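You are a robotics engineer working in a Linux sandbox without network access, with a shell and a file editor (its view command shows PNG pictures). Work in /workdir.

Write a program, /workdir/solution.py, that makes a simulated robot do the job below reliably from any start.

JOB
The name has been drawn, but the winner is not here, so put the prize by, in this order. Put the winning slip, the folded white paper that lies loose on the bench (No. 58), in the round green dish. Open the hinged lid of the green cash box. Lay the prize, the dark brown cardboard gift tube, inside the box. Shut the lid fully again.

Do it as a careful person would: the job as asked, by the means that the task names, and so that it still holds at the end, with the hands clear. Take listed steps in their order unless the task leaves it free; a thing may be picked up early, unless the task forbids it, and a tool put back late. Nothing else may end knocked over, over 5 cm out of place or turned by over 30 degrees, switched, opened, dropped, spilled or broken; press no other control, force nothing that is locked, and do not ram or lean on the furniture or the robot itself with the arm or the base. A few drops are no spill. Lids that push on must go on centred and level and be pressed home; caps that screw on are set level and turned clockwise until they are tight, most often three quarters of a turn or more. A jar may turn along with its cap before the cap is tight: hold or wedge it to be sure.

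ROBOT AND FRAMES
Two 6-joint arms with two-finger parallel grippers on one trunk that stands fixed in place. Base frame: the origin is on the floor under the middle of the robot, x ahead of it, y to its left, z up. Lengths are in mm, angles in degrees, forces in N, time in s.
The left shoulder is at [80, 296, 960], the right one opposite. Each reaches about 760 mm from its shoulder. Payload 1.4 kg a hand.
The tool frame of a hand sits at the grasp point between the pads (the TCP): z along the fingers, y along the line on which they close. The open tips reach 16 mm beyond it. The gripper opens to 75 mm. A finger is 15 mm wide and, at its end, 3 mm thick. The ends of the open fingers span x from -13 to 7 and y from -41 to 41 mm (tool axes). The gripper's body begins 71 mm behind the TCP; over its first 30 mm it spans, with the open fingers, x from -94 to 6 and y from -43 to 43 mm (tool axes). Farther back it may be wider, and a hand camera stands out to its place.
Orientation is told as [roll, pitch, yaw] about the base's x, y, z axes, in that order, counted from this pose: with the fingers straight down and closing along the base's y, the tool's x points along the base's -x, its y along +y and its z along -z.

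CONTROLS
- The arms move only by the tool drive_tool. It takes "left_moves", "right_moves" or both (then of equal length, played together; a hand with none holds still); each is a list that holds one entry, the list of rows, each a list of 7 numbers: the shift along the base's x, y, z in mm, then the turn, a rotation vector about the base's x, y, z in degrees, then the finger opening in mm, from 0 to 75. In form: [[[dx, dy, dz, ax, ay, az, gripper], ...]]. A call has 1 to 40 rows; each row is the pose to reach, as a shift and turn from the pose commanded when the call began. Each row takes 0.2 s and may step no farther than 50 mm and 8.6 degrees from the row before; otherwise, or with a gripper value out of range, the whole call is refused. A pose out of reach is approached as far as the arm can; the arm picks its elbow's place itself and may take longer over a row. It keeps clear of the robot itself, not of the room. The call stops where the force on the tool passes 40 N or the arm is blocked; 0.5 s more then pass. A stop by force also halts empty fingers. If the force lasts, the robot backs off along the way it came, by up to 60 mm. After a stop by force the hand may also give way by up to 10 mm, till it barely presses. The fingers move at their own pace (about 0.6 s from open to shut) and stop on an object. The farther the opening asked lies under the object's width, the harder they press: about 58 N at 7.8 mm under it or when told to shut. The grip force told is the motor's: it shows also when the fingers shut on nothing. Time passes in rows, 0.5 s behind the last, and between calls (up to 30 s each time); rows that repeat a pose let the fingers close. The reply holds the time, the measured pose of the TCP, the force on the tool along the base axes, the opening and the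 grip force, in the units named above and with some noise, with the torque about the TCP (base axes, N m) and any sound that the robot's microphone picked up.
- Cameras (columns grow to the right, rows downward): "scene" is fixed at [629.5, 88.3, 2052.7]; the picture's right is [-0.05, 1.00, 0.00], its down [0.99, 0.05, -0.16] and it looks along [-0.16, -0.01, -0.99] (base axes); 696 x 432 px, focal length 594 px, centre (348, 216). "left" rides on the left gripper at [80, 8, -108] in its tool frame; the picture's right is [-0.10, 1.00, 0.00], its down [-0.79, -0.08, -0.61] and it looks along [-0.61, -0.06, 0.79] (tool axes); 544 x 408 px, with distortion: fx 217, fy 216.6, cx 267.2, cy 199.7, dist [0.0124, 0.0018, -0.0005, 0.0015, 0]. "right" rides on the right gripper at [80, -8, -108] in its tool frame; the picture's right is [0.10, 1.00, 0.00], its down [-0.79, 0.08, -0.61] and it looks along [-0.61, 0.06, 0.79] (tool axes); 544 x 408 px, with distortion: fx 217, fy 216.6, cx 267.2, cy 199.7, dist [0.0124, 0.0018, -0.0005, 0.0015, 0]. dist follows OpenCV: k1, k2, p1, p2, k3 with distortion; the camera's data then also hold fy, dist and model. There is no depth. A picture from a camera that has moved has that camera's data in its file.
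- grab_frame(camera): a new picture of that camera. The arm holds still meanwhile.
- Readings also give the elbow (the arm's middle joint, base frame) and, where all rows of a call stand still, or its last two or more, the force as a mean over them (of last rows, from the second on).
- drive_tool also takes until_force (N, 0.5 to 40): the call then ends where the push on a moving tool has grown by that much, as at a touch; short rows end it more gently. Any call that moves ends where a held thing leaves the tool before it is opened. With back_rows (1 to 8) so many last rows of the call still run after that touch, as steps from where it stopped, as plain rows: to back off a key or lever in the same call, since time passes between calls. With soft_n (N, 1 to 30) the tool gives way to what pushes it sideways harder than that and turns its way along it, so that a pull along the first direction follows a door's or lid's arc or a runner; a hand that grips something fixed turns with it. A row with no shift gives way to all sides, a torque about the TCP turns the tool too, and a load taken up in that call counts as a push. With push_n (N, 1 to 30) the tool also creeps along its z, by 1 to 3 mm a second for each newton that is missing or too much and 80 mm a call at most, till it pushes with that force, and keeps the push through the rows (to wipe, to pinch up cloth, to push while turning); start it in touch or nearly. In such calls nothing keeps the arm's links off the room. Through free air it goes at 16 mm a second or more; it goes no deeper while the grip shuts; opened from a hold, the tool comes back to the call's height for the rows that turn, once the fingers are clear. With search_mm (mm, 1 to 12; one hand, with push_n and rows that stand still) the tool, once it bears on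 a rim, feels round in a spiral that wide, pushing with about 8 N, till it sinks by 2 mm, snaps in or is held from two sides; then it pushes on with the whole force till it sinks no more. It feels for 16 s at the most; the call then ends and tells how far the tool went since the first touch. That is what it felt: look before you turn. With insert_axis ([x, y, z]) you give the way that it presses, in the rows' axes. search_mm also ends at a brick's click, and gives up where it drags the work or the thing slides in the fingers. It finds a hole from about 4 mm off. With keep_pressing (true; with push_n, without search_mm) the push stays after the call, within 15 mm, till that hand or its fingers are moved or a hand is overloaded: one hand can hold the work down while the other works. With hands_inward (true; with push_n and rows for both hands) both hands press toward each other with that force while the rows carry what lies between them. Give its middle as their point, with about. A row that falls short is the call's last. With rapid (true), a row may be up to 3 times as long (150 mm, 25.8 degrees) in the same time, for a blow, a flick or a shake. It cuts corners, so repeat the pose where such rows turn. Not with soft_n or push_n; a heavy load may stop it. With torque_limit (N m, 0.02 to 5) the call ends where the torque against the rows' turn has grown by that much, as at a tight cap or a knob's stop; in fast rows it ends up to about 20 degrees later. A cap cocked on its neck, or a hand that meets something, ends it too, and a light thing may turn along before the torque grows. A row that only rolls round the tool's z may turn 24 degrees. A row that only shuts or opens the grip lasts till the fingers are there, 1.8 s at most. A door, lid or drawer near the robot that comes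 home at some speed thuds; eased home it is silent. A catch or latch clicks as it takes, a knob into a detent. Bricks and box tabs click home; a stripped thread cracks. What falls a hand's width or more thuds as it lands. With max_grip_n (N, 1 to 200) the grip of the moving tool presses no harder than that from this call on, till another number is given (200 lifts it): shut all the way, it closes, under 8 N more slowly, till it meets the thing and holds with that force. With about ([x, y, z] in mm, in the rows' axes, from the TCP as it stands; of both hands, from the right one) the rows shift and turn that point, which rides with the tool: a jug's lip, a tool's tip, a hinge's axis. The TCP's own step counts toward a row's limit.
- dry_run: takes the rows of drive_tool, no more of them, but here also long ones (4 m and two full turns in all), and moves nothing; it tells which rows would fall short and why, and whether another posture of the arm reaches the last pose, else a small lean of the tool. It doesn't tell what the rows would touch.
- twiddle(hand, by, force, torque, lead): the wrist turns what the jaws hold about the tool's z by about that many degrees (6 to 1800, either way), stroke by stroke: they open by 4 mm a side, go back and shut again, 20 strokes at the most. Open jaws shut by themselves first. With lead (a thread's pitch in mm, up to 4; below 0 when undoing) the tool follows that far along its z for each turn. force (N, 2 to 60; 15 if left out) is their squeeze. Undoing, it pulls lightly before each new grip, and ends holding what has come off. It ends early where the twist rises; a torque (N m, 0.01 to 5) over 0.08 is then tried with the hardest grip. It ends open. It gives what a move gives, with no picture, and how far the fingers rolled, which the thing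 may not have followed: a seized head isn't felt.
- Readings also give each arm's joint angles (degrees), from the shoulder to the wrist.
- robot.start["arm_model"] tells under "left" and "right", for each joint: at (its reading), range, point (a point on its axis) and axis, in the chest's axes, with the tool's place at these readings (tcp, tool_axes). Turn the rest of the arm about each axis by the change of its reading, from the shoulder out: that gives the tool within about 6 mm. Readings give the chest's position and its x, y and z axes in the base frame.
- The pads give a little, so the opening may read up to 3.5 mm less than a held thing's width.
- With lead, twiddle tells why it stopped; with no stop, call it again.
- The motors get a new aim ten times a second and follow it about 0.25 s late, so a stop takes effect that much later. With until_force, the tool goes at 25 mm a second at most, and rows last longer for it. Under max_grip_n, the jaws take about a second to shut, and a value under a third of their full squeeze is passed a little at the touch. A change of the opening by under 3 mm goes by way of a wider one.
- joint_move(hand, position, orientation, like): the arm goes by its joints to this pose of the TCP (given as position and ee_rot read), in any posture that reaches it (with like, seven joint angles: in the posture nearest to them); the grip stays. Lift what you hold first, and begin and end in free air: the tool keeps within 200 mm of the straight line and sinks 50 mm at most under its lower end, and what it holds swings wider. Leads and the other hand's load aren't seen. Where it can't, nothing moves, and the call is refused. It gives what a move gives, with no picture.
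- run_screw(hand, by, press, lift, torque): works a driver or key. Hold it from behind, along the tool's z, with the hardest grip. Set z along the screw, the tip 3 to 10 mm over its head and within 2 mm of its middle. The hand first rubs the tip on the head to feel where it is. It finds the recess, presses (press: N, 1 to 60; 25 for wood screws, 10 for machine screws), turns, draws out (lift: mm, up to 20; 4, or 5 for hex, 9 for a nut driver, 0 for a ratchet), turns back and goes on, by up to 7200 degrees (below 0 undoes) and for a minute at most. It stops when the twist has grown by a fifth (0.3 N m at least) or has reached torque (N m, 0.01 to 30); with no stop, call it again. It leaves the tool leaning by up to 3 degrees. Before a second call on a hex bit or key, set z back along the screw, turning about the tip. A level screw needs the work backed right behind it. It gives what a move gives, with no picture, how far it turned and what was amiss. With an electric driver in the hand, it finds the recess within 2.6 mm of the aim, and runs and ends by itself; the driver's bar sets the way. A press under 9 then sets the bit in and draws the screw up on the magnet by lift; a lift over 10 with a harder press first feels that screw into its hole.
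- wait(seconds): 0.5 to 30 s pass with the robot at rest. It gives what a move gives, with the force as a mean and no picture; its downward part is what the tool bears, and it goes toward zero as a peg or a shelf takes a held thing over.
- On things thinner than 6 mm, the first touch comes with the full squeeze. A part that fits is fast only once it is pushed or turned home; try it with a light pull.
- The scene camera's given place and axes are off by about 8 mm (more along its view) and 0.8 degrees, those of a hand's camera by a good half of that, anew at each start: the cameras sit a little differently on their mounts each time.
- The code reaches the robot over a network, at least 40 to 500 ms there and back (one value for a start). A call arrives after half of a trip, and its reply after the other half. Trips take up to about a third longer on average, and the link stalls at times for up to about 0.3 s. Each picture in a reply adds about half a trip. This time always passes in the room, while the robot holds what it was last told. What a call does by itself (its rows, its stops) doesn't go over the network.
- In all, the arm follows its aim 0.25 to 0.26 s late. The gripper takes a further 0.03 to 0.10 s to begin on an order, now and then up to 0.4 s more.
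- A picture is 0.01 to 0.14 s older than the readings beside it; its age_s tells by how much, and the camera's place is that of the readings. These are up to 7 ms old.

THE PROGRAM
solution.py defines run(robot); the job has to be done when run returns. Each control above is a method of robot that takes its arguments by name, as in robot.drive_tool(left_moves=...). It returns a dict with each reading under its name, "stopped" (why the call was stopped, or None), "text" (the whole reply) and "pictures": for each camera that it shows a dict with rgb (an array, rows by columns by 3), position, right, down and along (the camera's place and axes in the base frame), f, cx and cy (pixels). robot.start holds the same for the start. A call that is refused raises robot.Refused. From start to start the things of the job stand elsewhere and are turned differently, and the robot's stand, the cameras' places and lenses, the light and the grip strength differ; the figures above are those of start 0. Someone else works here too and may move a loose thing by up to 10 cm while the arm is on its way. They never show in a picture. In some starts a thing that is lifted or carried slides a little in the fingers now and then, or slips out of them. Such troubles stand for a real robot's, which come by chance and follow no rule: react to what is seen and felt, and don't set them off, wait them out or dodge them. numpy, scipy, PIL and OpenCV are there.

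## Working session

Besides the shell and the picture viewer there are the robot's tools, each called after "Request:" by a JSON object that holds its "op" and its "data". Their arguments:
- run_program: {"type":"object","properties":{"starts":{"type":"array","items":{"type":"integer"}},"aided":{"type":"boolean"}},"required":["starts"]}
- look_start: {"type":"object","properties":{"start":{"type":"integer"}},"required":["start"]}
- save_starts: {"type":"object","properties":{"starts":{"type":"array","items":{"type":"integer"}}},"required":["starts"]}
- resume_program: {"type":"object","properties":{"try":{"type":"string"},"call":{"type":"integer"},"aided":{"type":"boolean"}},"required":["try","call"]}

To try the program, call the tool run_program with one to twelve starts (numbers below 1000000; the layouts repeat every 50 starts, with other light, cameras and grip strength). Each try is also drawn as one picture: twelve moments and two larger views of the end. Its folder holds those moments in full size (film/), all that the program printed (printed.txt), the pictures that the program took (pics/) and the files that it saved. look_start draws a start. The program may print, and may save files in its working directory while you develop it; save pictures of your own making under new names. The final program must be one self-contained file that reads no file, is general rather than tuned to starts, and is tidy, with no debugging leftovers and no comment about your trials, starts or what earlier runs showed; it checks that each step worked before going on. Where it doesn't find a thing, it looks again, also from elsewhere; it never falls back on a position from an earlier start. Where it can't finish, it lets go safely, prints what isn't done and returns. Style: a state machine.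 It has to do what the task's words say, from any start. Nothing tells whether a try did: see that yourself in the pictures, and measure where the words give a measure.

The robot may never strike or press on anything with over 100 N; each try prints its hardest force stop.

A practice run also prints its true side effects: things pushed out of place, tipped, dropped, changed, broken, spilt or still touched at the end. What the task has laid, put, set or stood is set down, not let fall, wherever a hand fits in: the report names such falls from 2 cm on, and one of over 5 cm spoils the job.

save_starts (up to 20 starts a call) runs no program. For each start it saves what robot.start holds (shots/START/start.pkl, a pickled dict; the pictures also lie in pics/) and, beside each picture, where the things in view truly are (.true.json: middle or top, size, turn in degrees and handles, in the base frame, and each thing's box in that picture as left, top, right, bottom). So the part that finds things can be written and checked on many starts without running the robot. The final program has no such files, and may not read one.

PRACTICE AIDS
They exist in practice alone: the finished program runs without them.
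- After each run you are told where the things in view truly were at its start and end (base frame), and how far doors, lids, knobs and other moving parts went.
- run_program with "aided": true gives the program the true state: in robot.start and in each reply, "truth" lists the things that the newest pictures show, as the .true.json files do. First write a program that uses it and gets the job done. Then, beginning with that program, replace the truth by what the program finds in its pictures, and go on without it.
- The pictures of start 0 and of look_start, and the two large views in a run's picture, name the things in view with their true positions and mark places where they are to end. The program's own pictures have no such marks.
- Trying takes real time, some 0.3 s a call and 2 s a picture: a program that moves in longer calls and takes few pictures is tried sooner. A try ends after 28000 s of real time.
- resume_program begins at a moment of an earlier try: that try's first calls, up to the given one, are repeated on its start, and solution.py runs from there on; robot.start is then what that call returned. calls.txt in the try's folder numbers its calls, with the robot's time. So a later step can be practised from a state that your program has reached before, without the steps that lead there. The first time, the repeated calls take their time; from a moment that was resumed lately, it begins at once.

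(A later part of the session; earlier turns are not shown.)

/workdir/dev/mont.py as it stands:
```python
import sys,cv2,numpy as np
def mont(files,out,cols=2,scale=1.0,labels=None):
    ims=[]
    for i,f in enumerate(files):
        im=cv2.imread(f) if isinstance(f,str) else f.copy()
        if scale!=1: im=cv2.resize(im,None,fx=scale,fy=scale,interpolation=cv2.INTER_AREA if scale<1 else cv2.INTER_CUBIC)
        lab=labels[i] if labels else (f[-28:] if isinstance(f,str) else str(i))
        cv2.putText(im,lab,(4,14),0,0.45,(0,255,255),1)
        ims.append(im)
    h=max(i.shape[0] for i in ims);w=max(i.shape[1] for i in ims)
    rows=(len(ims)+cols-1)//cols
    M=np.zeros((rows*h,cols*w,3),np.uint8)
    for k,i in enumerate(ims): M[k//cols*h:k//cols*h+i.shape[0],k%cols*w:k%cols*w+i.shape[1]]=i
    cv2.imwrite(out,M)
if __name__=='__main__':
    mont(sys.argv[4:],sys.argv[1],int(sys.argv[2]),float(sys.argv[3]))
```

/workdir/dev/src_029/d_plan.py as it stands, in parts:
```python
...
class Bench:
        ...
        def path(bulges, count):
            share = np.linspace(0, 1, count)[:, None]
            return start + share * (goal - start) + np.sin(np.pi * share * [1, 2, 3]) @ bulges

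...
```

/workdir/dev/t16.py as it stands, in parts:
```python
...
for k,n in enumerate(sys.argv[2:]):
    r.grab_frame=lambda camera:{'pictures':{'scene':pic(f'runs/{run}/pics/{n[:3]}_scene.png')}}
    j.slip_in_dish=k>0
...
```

```bash
cd /workdir && sed -n 1010,1510p solution.py
```

```text
    def pose(self, lid, back=0.0):
        lids, *columns = self.STATIONS.T
        x, z, pitch = (np.interp(lid, lids, column) for column in columns)
        pitch = pitch + self.steeper * np.interp(lid, (14, 30), (1, 0))
        yaw = self.yaws[0] + (self.yaws[1] - self.yaws[0]) * lid / WIDE_OPEN
        tip = lid_pose(self.box, lid).shifted(vec(x, self.along, z)).turned(Y, lid - 90 - pitch)
        middle = tip.turned(X, yaw).shifted(vec(self.opening / 2, 0, -16 - np.asarray(back)))
        return middle.turned(Z, self.flip)

    def approach(self, lid):
        return self.pose(lid, [25, 8, 0])


def plan_lid(bench, hands, choices):
    """The hand that moves the lid and its track, by the first choice that leaves enough room."""
    lids = np.array([0, 0, 14, 40, ByTab.pinched_from, 85, WIDE_OPEN, WIDE_OPEN])

    def rate(hand, kind, *parameters):
        track = kind(bench.spots['box'], *parameters)
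        backs = np.array([STAND_OFF, 20 * (kind is ByTab), 0, 0, 0, 0, 0, STAND_OFF])
        room = bench.room(hand, track.pose(lids, backs), kind.opening, lids, touching=True)
        return room, track.cost

    for kind, least in choices:
        plan = best_plan(product(hands, [kind], (90, -90)), rate, kind.low, kind.high, least)
        if plan:
            return plan[0], kind(bench.spots['box'], *plan[2:])
    return None


def plan_slide(bench, hands, goal):
    """The hand that slides the shut box to a spot and its tracks at both ends."""
    benches, kind = (bench, bench.imagined(0.0, box=goal)), ByHandleAslant

    def rate(hand, *parameters):
        tracks = [kind(each.spots['box'], *parameters) for each in benches]
        rooms = [each.room(hand, track.pose(0.0, [0, STAND_OFF]), kind.opening, 0.0, touching=True)
                 for each, track in zip(benches, tracks)]
        return np.minimum(*rooms), tracks[0].cost + 0.2 * abs(tracks[0].along)

    plan = best_plan(product(hands, (90, -90)), rate, kind.low, kind.high)
    return plan and (plan[0], *(kind(each.spots['box'], *plan[1:]) for each in benches))


def plan_tube_spot(bench, hands, shift, least):
    """Where the tube has to lie so that the box can be slid by this shift, opened and filled."""
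    start, tube = bench.spots['box'], bench.spots['tube']
    box = start + shift
    way = placed(np.linspace(start, box, 6)[:, None], BOX_FOOT).reshape(-1, 3)
    new_ground = way[slab(within(start, way), (0, 0), (90, 130)) > 0]

    def plan_box(tube_spot):
        shut = bench.imagined(0.0, tube=tube_spot)
        if shift.any() and (box[0] < bench.edge + 70
                            or shut.gap(new_ground, 0.0, 'box').min() < TIGHT):
            return None
        plan = plan_lid(shut.imagined(0.0, box=box), hands, ((ByHandle, least), (ByTab, TIGHT)))
        return plan if plan and (not shift.any() or plan_slide(shut, hands, box)) else None

    def plan_from(site, room):
        opened = bench.imagined(WIDE_OPEN, box=box)
        return plan_transfer(opened, GIFT_TUBE, hands, (site, target_site('box', box)), least=room)

    lid_plan = plan_box(None)
    if not lid_plan:
        return None
    if plan_from(Site(tube), least) and plan_box(tube):
        return tube
    hand, track = lid_plan
    arm = hand.balls(track.pose(np.linspace(0, WIDE_OPEN, 5)), track.opening)[0].reshape(-1, 3)
    transfer = plan_from(Site(tube, 0, 300, cKDTree(np.vstack([way, arm]))), least + 2)
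    return transfer and transfer.spots[0]


# ----------------------------------------------------------------- the job

PARKED = np.array([50.0, 122, 100, 85, 0, 0])
LOOKOUTS = [np.array([azimuth, 95.0, 76, 85, 0, 0]) for azimuth in (-20, -45, 10)]
BOX_SHIFTS = sorted((vec(x, y, 0) for x in range(-160, 41, 40) for y in range(-100, 101, 50)),
                    key=np.linalg.norm)
LID_CHOICES = (ByHandle, FAIR), (ByTab, TIGHT), (ByHandle, TIGHT), (ByHandleAslant, 0), (ByTab, 0)
BOX_DRAG, LID_PRESS = 7.0, 3.0  # N
MOST_SETBACKS, MOST_STEPS = 12, 120


class Job:
    """The state machine: each state does one step and gives the next state."""

    def __init__(self, robot):
        self.robot = robot
        self.hands = [Hand(robot, name) for name in ('left', 'right')]
        self.scene = View(robot.start['pictures']['scene'])
        self.bench = Bench(self.scene)
        self.spots = self.bench.spots
        self.hand = self.way_out = None
        self.thing = self.transfer = self.target = self.box_goal = None
        self.first_bench = self.empty_dish = None
        self.slip_in_dish = self.tube_in_box = self.lid_home = False
        self.gripped, self.doubted = set(), []
        self.hinge_known, self.vain_lifts = False, 0
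        self.box_touched, self.box_shoved, self.box_play = False, np.zeros(3), 8.0

    def run(self):
        state, setbacks = self.get_ready, 0
        for _ in range(MOST_STEPS):
            try:
                state = state()
            except (Setback, self.robot.Refused) as trouble:
                print(f'Setback in {state.__name__}: {trouble}')
                state, setbacks = self.recover, setbacks + 1
            if state is None:
                print('Done: the slip is in the dish and the tube is shut in the box.')
                return
            if setbacks > MOST_SETBACKS:
                break
        self.give_up()

    # States

    def get_ready(self):
        """Raise the arms over the bench and learn how far off their readings are."""
        for posture, hand in product(LOOKOUTS, self.hands):
            if hand.aligned:
                continue
            height = hand.pose.at[2] - BENCH
            if height < 100:
                hand.follow([hand.pose.turned(Y, -15).raised(115 - height)], rest=0)
            hand.swing(np.linspace(hand.posture, hand.mirrored(posture), 400))
            hand.look(self.scene)
            hand.swing(np.linspace(hand.posture, hand.mirrored(PARKED), 400))
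            self.look_from_above()
        if not self.hands_aligned():
            raise Setback("a hand's pictures do not match the scene")
        return self.survey

    def survey(self):
        """Look at the bench with the arms out of the way."""
        self.park()
        self.map_bench()
        self.first_bench = self.first_bench or copy.copy(self.bench)
        self.box_touched = False
        return self.choose

    def choose(self):
        if not self.slip_in_dish:
            return self.plan_slip
        if not self.tube_in_box:
            return self.plan_tube if self.bench.lid else self.make_room
        if self.bench.lid:
            return self.shut_lid
        if not self.lid_home:
            return self.press_lid
        self.box_goal = self.spots['box'] - self.box_shoved
        return self.slide_box if apart(self.spots['box'], self.box_goal) > 25 else None

    def plan_slip(self):
        self.thing, self.target = FALLEN_SLIP if 'slip' in self.gripped else WINNING_SLIP, 'dish'
        sites = Site(self.spots['slip']), target_site('dish', self.spots['dish'])
        self.transfer = plan_transfer(self.bench, self.thing, self.hands, sites)
        if not self.transfer:
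            self.doubted.append(self.spots.pop('slip'))
            raise Setback('no hand can carry the slip to the dish')
        return self.pick

    def plan_tube(self):
        self.thing, self.target = GIFT_TUBE, 'box'
        sites = Site(self.spots['tube']), target_site('box', self.spots['box'])
        self.transfer = plan_transfer(self.bench, GIFT_TUBE, self.hands, sites)
        return self.pick if self.transfer else self.shut_lid

    def make_room(self):
        """Move the tube or the box if the lid could not be opened or the tube not pass it."""
        tube = self.spots['tube']
        for least, shift in product((2 * TIGHT, TIGHT, 0), BOX_SHIFTS):
            spot = plan_tube_spot(self.bench, self.hands, shift, least + 4 * shift.any())
            if spot is tube:
                self.box_goal = self.spots['box'] + shift
                return self.slide_box if shift.any() else self.open_lid
            if spot is not None:
                self.thing, self.target = GIFT_TUBE, 'bench'
                sites = Site(tube), Site(spot)
                self.transfer = plan_transfer(self.bench, GIFT_TUBE, self.hands, sites)
                if self.transfer:
                    return self.pick
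        raise Setback('no hand can carry the tube to the box')

    def pick(self):
        thing, (hand, grip, (planned, _), (slant, _)) = self.thing, self.transfer
        hand.opening = thing.opening
        view = self.travel(hand, thing.grip_pose(planned, *grip, *slant).raised(HOVER))
        seen = thing.find(view, near(planned, 90), close_up=True)
        if seen is None or apart(seen, planned) > 25:
            self.doubted.append(self.spots.pop(thing.name))
            raise Setback(f'the {thing.name} is not where it was')
        self.note(thing.name, seen)
        spot = vec(*seen[:2], planned[2] + wrapped(seen[2] - planned[2], 180))
        pose = thing.grip_pose(spot, *grip, *slant)
        room = self.bench.room(hand, pose, thing.opening, self.bench.lid, thing.name, touching=True)
        if room < -2 or abs(spot[2] - planned[2]) > 25:
            return self.choose
        self.way_out = pose.raised(HOVER)
        hand.ease(pose.raised([42, 12, 0]))
        self.gripped.add(thing.name)
        hand.close(thing.force)
        balls = np.array(thing.balls)
        hand.load = np.c_[pose.inward(placed(spot, balls[:, :3])), balls[:, 3]]
        del self.spots[thing.name]
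        self.withdraw()
        self.check_hold()
        return self.lay

    def lay(self):
        hand, thing, target = self.hand, self.thing, self.target
        site = target_site(target, self.spots.get(target, self.transfer.spots[1]))
        plan = plan_transfer(self.bench, thing, [hand], [site], self.transfer.grip)
        if not plan:
            raise Setback(f'the {thing.name} cannot be laid there')
        pose = thing.grip_pose(plan.spots[0], *plan.grip, *plan.slants[0]).raised(site.floor)
        view = self.travel(hand, pose.raised(HOVER))
        self.check_hold()
        if target == 'dish' and self.dish_has_moved(view):
            return self.lay
        if target == 'box' and self.box_has_moved():
            return self.lay
        for may_cling in (False, True):
            self.way_out = pose.raised(HOVER)
            hand.ease(pose.raised([55, 30, 10, 0]))
            if may_cling:
                hand.close(thing.force)
            hand.open(thing.release)
            hand.load = NO_LOAD
            self.withdraw()
            spot = thing.find(hand.look(self.scene), near(plan.spots[0], 60), close_up=True)
            if spot is not None:
                self.note(thing.name, spot)
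                break
        return self.survey

    def open_lid(self):
        """A lid that twice will not open may be hinged at its other side."""
        if self.vain_lifts == 2 and not self.hinge_known:
            self.vain_lifts, self.spots['box'] = 0, self.spots['box'] + (0, 0, 180)
            return self.choose
        hand, track = self.reach_lid(plan_lid(self.bench, self.hands, LID_CHOICES))
        self.lid_home = False
        self.vain_lifts += 1
        self.sweep(track, 0, track.pinched_from)
        self.pinch_lid(track)
        self.sweep(track, track.pinched_from, WIDE_OPEN)
        hand.open(track.opening)
        self.withdraw()
        return self.survey

    def shut_lid(self):
        hand, track = self.reach_lid(plan_lid(self.bench, self.hands, LID_CHOICES))
        self.pinch_lid(track)
        hand.heard_click = False
        self.sweep(track, WIDE_OPEN, track.pinched_from)
        if not track.pinched_from:
            self.press(track)
        hand.open(track.opening)
        self.sweep(track, track.pinched_from, track.lowest)
        self.withdraw()
        self.lid_home = hand.heard_click
        return self.survey

    def press_lid(self):
        """Press on a lid whose catch was not heard to take."""
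        hand, track = self.reach_lid(plan_lid(self.bench, self.hands, LID_CHOICES))
        self.press(track)
        self.lid_home = hand.pose.at[2] < track.pose(track.pressed).at[2] + 12
        self.withdraw()
        return self.survey

    def slide_box(self):
        hand, here, there = self.reach_lid(plan_slide(self.bench, self.hands, self.box_goal))
        self.pinch_lid(here)
        self.way_out = None
        change = here.pose(0.0).change_to(there.pose(0.0))
        hand.ease(hand.pose.moved(np.outer([0.5, 0.85, 1], change)), BOX_DRAG * unit(change[:3]))
        hand.follow([hand.pose])
        hand.open(there.opening)
        self.box_shoved += there.box - here.box
        self.spots['box'], self.way_out = there.box, there.pose(0.0, STAND_OFF)
        self.withdraw()
        return self.survey

    def recover(self):
        """Get clear after a setback; what is still held goes back onto the bench."""
        if not self.hands_aligned():
            return self.get_ready
        if self.hand and self.feels_load():
            self.withdraw()
            self.target = 'bench'
            self.transfer = self.transfer._replace(spots=self.transfer.spots[:1] * 2)
            return self.lay
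        if self.hand:
            self.let_go()
            with suppress(Setback):
                self.locate_box(self.look_from_above())
        return self.survey

    def give_up(self):
        for step in (self.set_down, self.let_go, self.park) if self.hand else ():
            with suppress(Setback, self.robot.Refused):
                step()
        for done, step in ((self.slip_in_dish, 'the slip is not in the dish'),
                           (self.tube_in_box, 'the tube is not in the box'),
                           (self.lid_home, 'the lid has not been shut over the tube')):
            if not done:
                print(f'Not done: {step}.')

    # Seeing

    def hands_aligned(self):
        return all(hand.aligned for hand in self.hands)

    def look_from_above(self):
        self.scene = View(self.robot.grab_frame(camera='scene')['pictures']['scene'])
        for hand in self.hands:
            centres, radii, _ = hand.balls(hand.pose, hand.reading('opening'))
            self.scene.hide(centres, radii + 15)
        return copy.copy(self.scene)

    def map_bench(self):
        view = self.look_from_above()
        box, lid = self.locate_box(view)
        known = view.hidden | grown(view.outline(box_shape(lid), box), 2)
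        view.hidden = view.hidden | known & ~(view.outline(BOX_MOUTH, box) & (lid > 0))
        known |= view.outline(DISH, self.locate('dish', find_dish, DISH, view))
        if not self.tube_in_box:
            known |= view.outline(TUBE, self.locate('tube', find_tube, TUBE, view))
        if self.dish_has_brightened(view) and 'slip' not in self.spots:
            self.slip_in_dish = True
        if not self.slip_in_dish:
            known |= view.outline(SLIP, self.locate('slip', find_slip, SLIP, view))
        view.hidden = grown(known, 4)
        self.bench.map_clutter(view)

    def locate(self, name, find, shape, view):
        """The spot of a loose thing. One that is hidden now keeps the spot where it was seen."""
        spot = self.spots.get(name)
        if spot is None or view.hidden[view.outline(shape, spot)].mean() < 0.25:
            sightings = self.sightings(name, find, view)
            spot = next((seen for seen in sightings if seen is not None), None)
        self.note(name, spot)
        return spot

    def locate_box(self, view):
        before = self.spots.get('box')
        box, lid = find_box(view, before, (0.0, WIDE_OPEN))
        self.note('box', box)
        self.bench.lid = lid
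        self.hinge_known |= lid > 0
        if self.box_touched:
            self.box_shoved += box - before
        return box, lid

    def may_lie(self, name, point):
        """Whether this is a place where the thing can be."""
        if name != 'tube' and slab(within(self.spots['box'], point), (0, 0), (83, 124)) < 0:
            return False
        if name == 'tube' and self.first_bench and not self.first_bench.bare_around(point):
            return False
        if name == 'slip' and name not in self.gripped and apart(point, self.spots['dish']) < 60:
            return False
        return 5 < point[0] - self.bench.edge < 400 and abs(point[1]) < 620

    def sightings(self, name, find, view):
        """Search the scene picture and then with the hands' cameras, doubted spots last."""
        def allowed(doubts, point):
            return self.may_lie(name, point) and sum(map(near(point, 25), self.doubted)) <= doubts

        yield find(view, partial(allowed, 0))
        yield find(view, partial(allowed, 1))
        for posture, hand in product(LOOKOUTS, self.hands):
            pose = hand.pose_at(hand.mirrored(posture))
            if self.bench.room(hand, pose, hand.opening, self.bench.lid) > AMPLE:
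                closer = self.travel(hand, pose)
                self.park()
                yield find(closer, partial(allowed, 1))
        yield find(view, partial(allowed, np.inf))

    def note(self, name, spot):
        if spot is None:
            raise Setback(f'the {name} is not seen')
        before, self.spots[name] = self.spots.get(name, spot), spot
        if name == 'dish' and self.slip_in_dish and apart(spot, before) > 15:
            self.slip_in_dish = False
            self.spots.pop('slip', None)
        elif name == 'slip':
            self.slip_in_dish = apart(placed(spot, 7 * X), self.spots['dish']) < 45
        elif name == 'tube':
            corners = within(self.spots['box'], placed(spot, TUBE[0]))
            self.tube_in_box = slab(corners, (0, 0), (90, 131)).max() < 0

    def dish_has_brightened(self, view):
        """Whether paper, however bent, has come into the dish since the slip was first gripped."""
        x, y = np.mgrid[-50:51:2, -50:51:2]
        floor = placed(self.spots['dish'] * (1, 1, 0), vec(x, y, 10))
        red = view.sample(view.rgb[..., 0] * ~view.hidden, floor)
        if 'slip' not in self.gripped:
            self.empty_dish = ndimage.maximum_filter(red, 3)
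        return (red > self.empty_dish + 30)[np.hypot(x, y) < 48].mean() > 0.02

    def dish_has_moved(self, view):
        before = self.spots['dish']
        spot = find_dish(view, near(before, 150))
        if spot is None:
            spot = find_dish(self.look_from_above(), near(before, 150))
        self.note('dish', spot)
        return apart(self.spots['dish'], before) > 10

    def box_has_moved(self):
        """The arm hides much of the box, so each alarm makes the next one harder to raise."""
        before = self.spots['box']
        spot, _ = find_box(self.look_from_above(), before, [self.bench.lid])
        if spot is None or max(apart(spot, before), 2 * abs(spot[2] - before[2])) < self.box_play:
            return False
        self.spots['box'], self.box_play = spot, 1.5 * self.box_play
        return True

    def feels_load(self):
        if self.hand.opening or not len(self.hand.load):
            return False
        thinnest, widest = self.thing.widths
        return thinnest < self.hand.reading('opening') < widest

    def check_hold(self):
        if not self.feels_load():
            raise Setback(f'the {self.thing.name} is not in the hand')

    # Moving

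    def park(self):
        if self.hand:
            self.hand.swing(self.bench.route(self.hand, self.hand.mirrored(PARKED)))
            self.hand = None

    def travel(self, hand, pose):
        if hand is not self.hand:
            self.park()
        self.hand = hand
        hand.swing(self.bench.route(hand, hand.joints(pose)))
        return hand.look(self.scene)

    def withdraw(self):
        way_out, self.way_out = self.way_out, None
        if way_out:
            self.hand.follow([way_out], step=12)

    def set_down(self):
        hand = self.hand
        if self.feels_load() and hand.pose.at[0] > self.bench.edge + 30:
            self.way_out = hand.pose
            hand.follow([hand.pose.raised(BENCH + 25 - hand.pose.at[2])], step=8, until_force=15)

    def let_go(self):
        self.hand.load = NO_LOAD
        self.hand.open(max(self.hand.opening, 50))
        self.hand.reset_aim()
        self.withdraw()

    def reach_lid(self, plan):
        """Bring the planned hand to the lid; gives the plan back."""
        if not plan:
            raise Setback('no hand can reach the lid')
        hand, track = plan[:2]
        lid, hand.opening = self.bench.lid, track.opening
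        self.travel(hand, track.pose(lid, STAND_OFF))
        if self.box_has_moved():
            raise Setback('the box is not where it was')
        self.way_out, self.box_touched = track.pose(lid, STAND_OFF), True
        hand.ease(track.approach(lid))
        return plan

    def pinch_lid(self, track):
        self.hand.open(track.opening - 20)
        if not 2.5 < self.hand.close(track.force) < 20:
            raise Setback('the fingers missed the lid')

    def sweep(self, track, first, last):
        """Follow the track between two angles of the lid, bearing its weight."""
        if first != last:
            self.way_out = None
            lids = np.linspace(first, last, int(abs(last - first) / 3) + 2)
            weights = track.lid_weight * np.cos(np.radians(np.minimum(lids, 90))) * (lids > 0)
            self.hand.follow(self.hand.exerting(track.pose(lids), vec(0, 0, weights)), step=15)
            self.way_out, self.bench.lid = track.pose(last, STAND_OFF), last

    def press(self, track):
        pose = track.pose(track.pressed)
        self.hand.follow([self.hand.exerting(pose, -LID_PRESS * Z)], step=10, rest=2)
        self.hand.follow([pose], step=10)


def run(robot):
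    Job(robot).run()
```

```bash
cd /workdir && for d in runs/029_*; do echo $d $(ls $d/pics/*scene.png | xargs -n1 basename | tr '\n' ' ' | sed 's/_scene.png//g'); done; cat runs/029_start209/calls.txt | cut -c1-90 | sed -n 45,100p
```

```text
runs/029_start180 000 005 010 011 034 038 052 065 076 080 093
runs/029_start202 000 006 012 013 037 041 054 067 078 082 096
runs/029_start205 000 006 012 013 037 041 055 068 078 082 095
runs/029_start209 000 006 012 013 038 062 066 081 093 103 108 122
runs/029_start213 000 006 012 013 048 052 067 080 091 096 111
runs/029_start217 000 006 012 013 038 042 058 062 077 089 099 104 119 122 136
runs/029_start221 000 005 010 011 036 040 054 067 078 082 097
runs/029_start224 000 006 012 013 038 042 057 070 081 085 100
runs/029_start227 000 006 012 013 036 040 056 060 073 085 095 100 114 117 131
runs/029_start231 000 005 011 012 037 041 054 067 078 081 096
runs/029_start234 000 005 010 011 036 040 054 067 078 082 097
runs/029_start237 000 006 012 013 036 040 054 067 078 082 095
45 122.1 s grab_frame
46 129.2 s drive_tool
47 129.4 s grab_frame
48 150.2 s drive_tool
49 150.4 s grab_frame
50 151.4 s grab_frame
51 153.0 s drive_tool
52 154.5 s drive_tool
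53 155.8 s drive_tool
54 158.6 s drive_tool
55 160.3 s drive_tool
56 169.0 s drive_tool
57 170.1 s drive_tool
58 172.0 s drive_tool
59 173.7 s drive_tool
60 183.5 s drive_tool
61 184.6 s drive_tool
62 184.8 s grab_frame
63 191.4 s drive_tool
64 191.6 s grab_frame
65 193.6 s drive_tool
66 195.3 s drive_tool
67 196.6 s drive_tool
68 199.7 s drive_tool
69 202.0 s drive_tool
70 207.2 s drive_tool
71 207.4 s grab_frame
72 208.3 s grab_frame
73 209.9 s drive_tool
74 211.3 s drive_tool
75 212.6 s drive_tool
76 213.8 s drive_tool
77 215.3 s drive_tool
78 217.2 s drive_tool
79 217.4 s grab_frame
80 224.8 s drive_tool
81 225.0 s grab_frame
82 239.1 s drive_tool
83 241.6 s drive_tool
84 241.8 s grab_frame
85 242.9 s grab_frame
86 244.4 s drive_tool
87 245.9 s drive_tool
88 247.2 s drive_tool
89 250.3 s drive_tool
90 252.1 s drive_tool
91 260.8 s drive_tool
92 261.9 s drive_tool
93 263.8 s drive_tool
94 265.5 s drive_tool
95 267.0 s drive_tool
96 268.7 s drive_tool
97 273.6 s drive_tool
98 273.8 s grab_frame
```

```bash
cd /workdir && cat > dev/chk.py <<'EOF'
import sys,glob,cv2
sys.path.insert(0,'dev')
from mont import mont
run=sys.argv[1]
ims=[];labs=[]
for d in sorted(glob.glob(f'runs/{run}_*')):
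    s=sorted(glob.glob(d+'/pics/*_scene.png'))
    for f in (s[-3],s[-1]):
        im=cv2.imread(f)[60:330,60:600]
        ims.append(im);labs.append(d[-8:]+' '+f[-13:-10])
mont(ims,f'/tmp/chk_{run}.png',4,0.85,labs)
EOF
python3 dev/chk.py 029
```

```text
(no output)
```

View /tmp/chk_029.png

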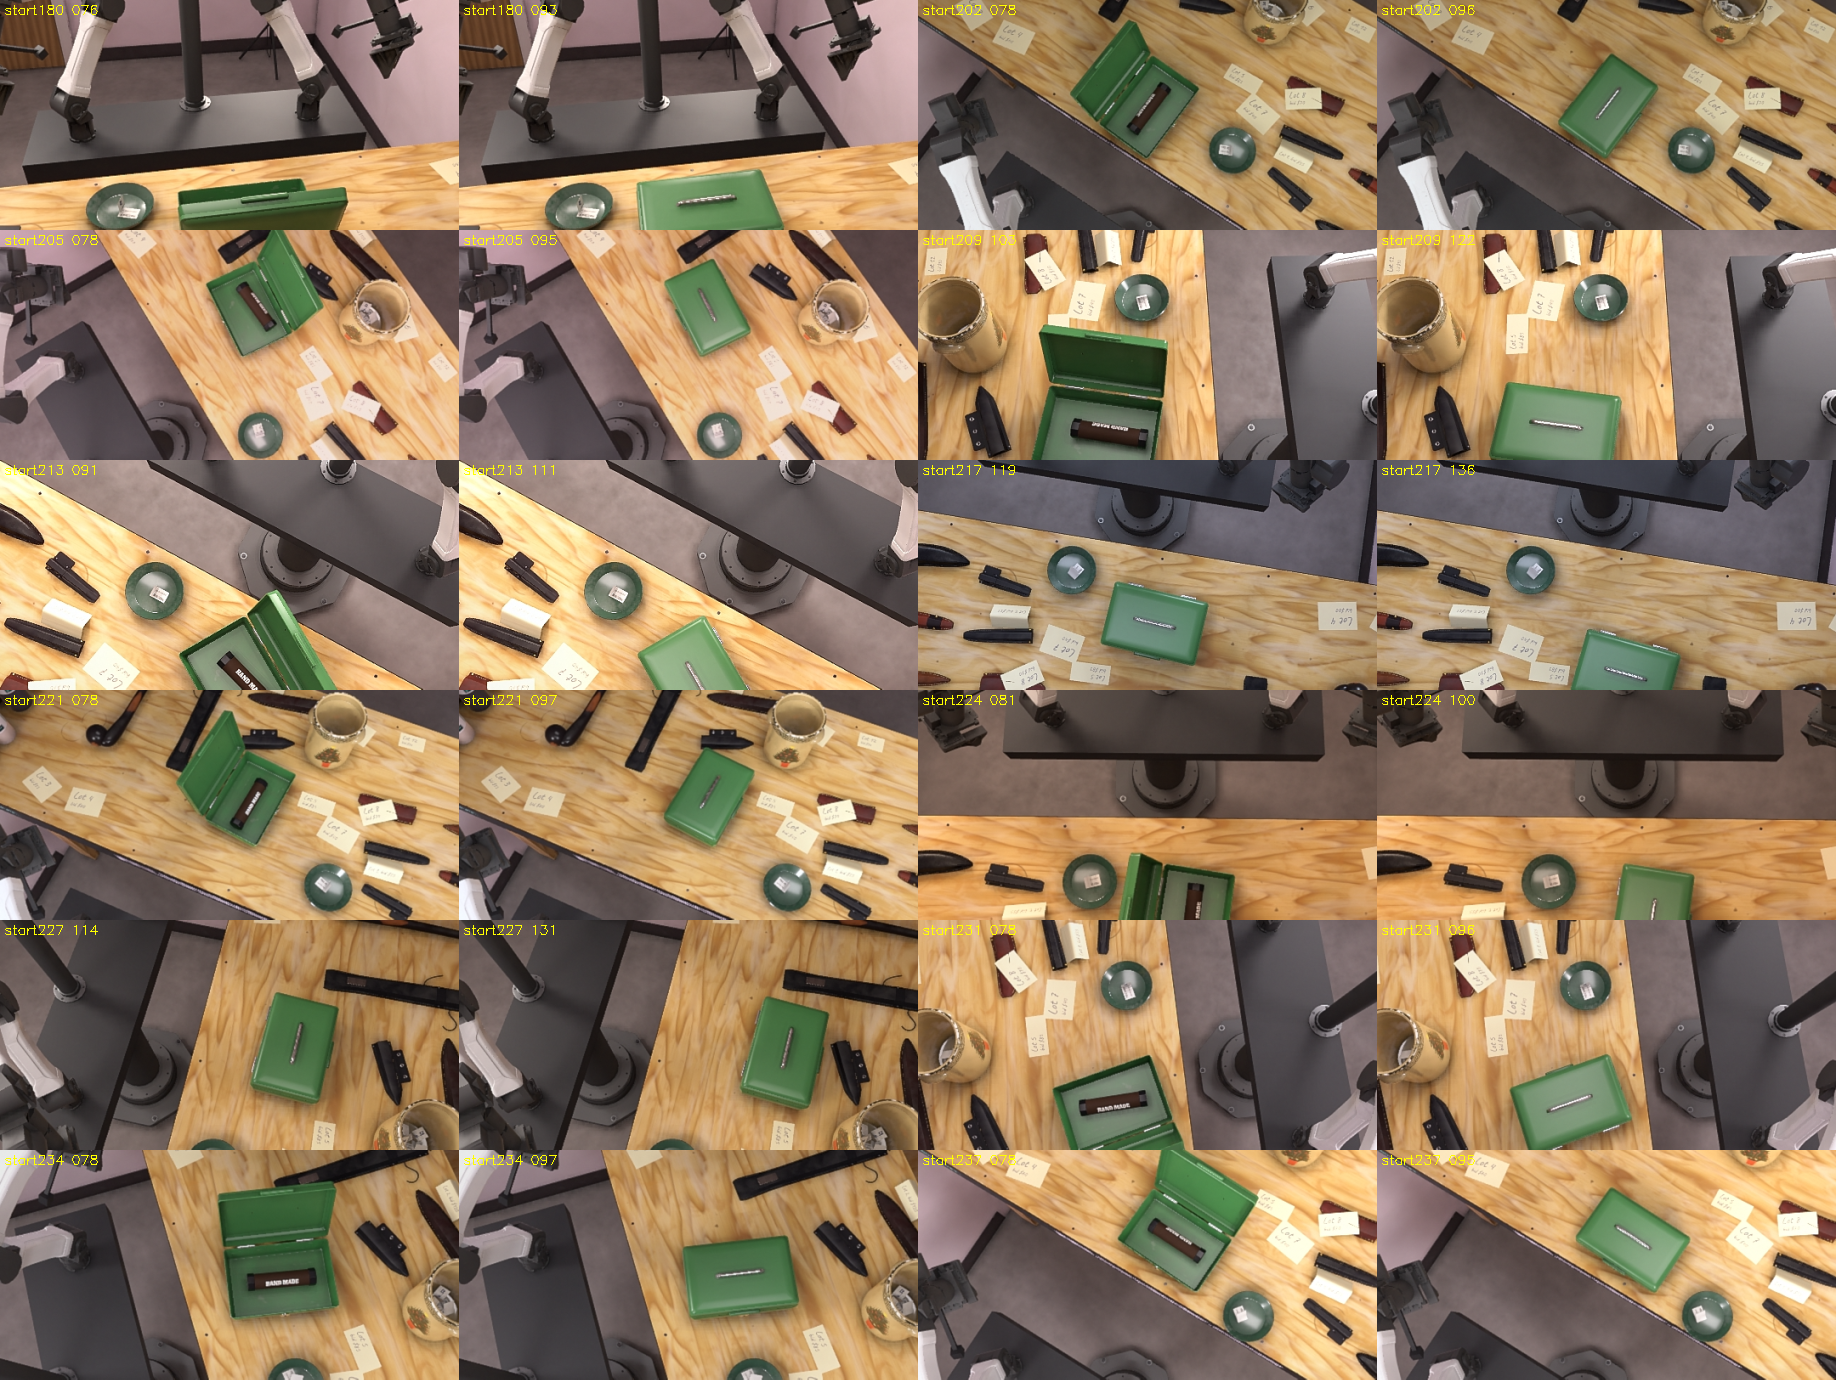

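View /workdir/runs/029_start213/film.png

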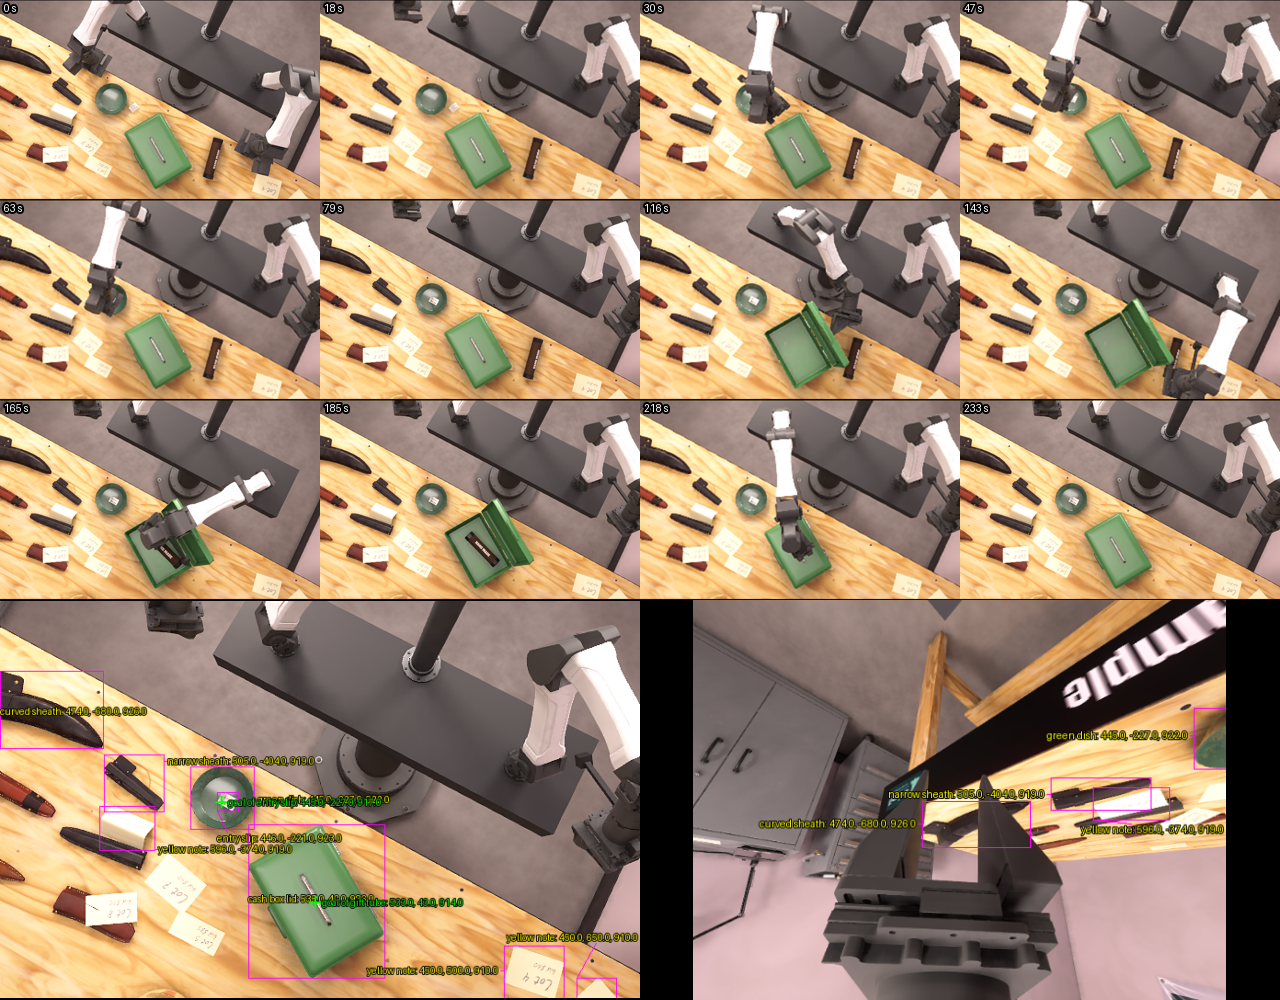

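```bash
cd /workdir && ls runs/029_start180/pics | grep png | tr '\n' ' '; echo; ls runs/029_start213/pics | grep png | tr '\n' ' '; python3 - <<'EOF'
import sys,glob
sys.path.insert(0,'dev')
from mont import mont
import glob
def g(s,n): return glob.glob(f'runs/029_start{s}/pics/{n:03d}_*.png')[0]
def hands(s): return sorted(f for f in glob.glob(f'runs/029_start{s}/pics/*.png') if 'scene' not in f)
h180=hands(180); h213=hands(213)
fs=[h180[-2],g(217,99),g(227,95),g(227,131),g(234,97),h213[6],h213[7],g(209,38),g(209,62)]
mont(fs,'/tmp/m.png',3,0.8)
EOF
```

```text
000_left.png 000_right.png 000_scene.png 002_left.png 005_scene.png 007_right.png 010_scene.png 011_scene.png 014_right.png 023_right.png 031_right.png 034_scene.png 037_left.png 038_scene.png 052_scene.png 055_left.png 064_left.png 065_scene.png 073_left.png 076_scene.png 079_left.png 080_scene.png 093_scene.png 
000_left.png 000_right.png 000_scene.png 004_left.png 006_scene.png 009_right.png 012_scene.png 013_scene.png 016_right.png 026_right.png 035_right.png 045_right.png 048_scene.png 051_right.png 052_scene.png 067_scene.png 070_left.png 079_left.png 080_scene.png 088_left.png 091_scene.png 095_right.png 096_scene.png 111_scene.png 
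```

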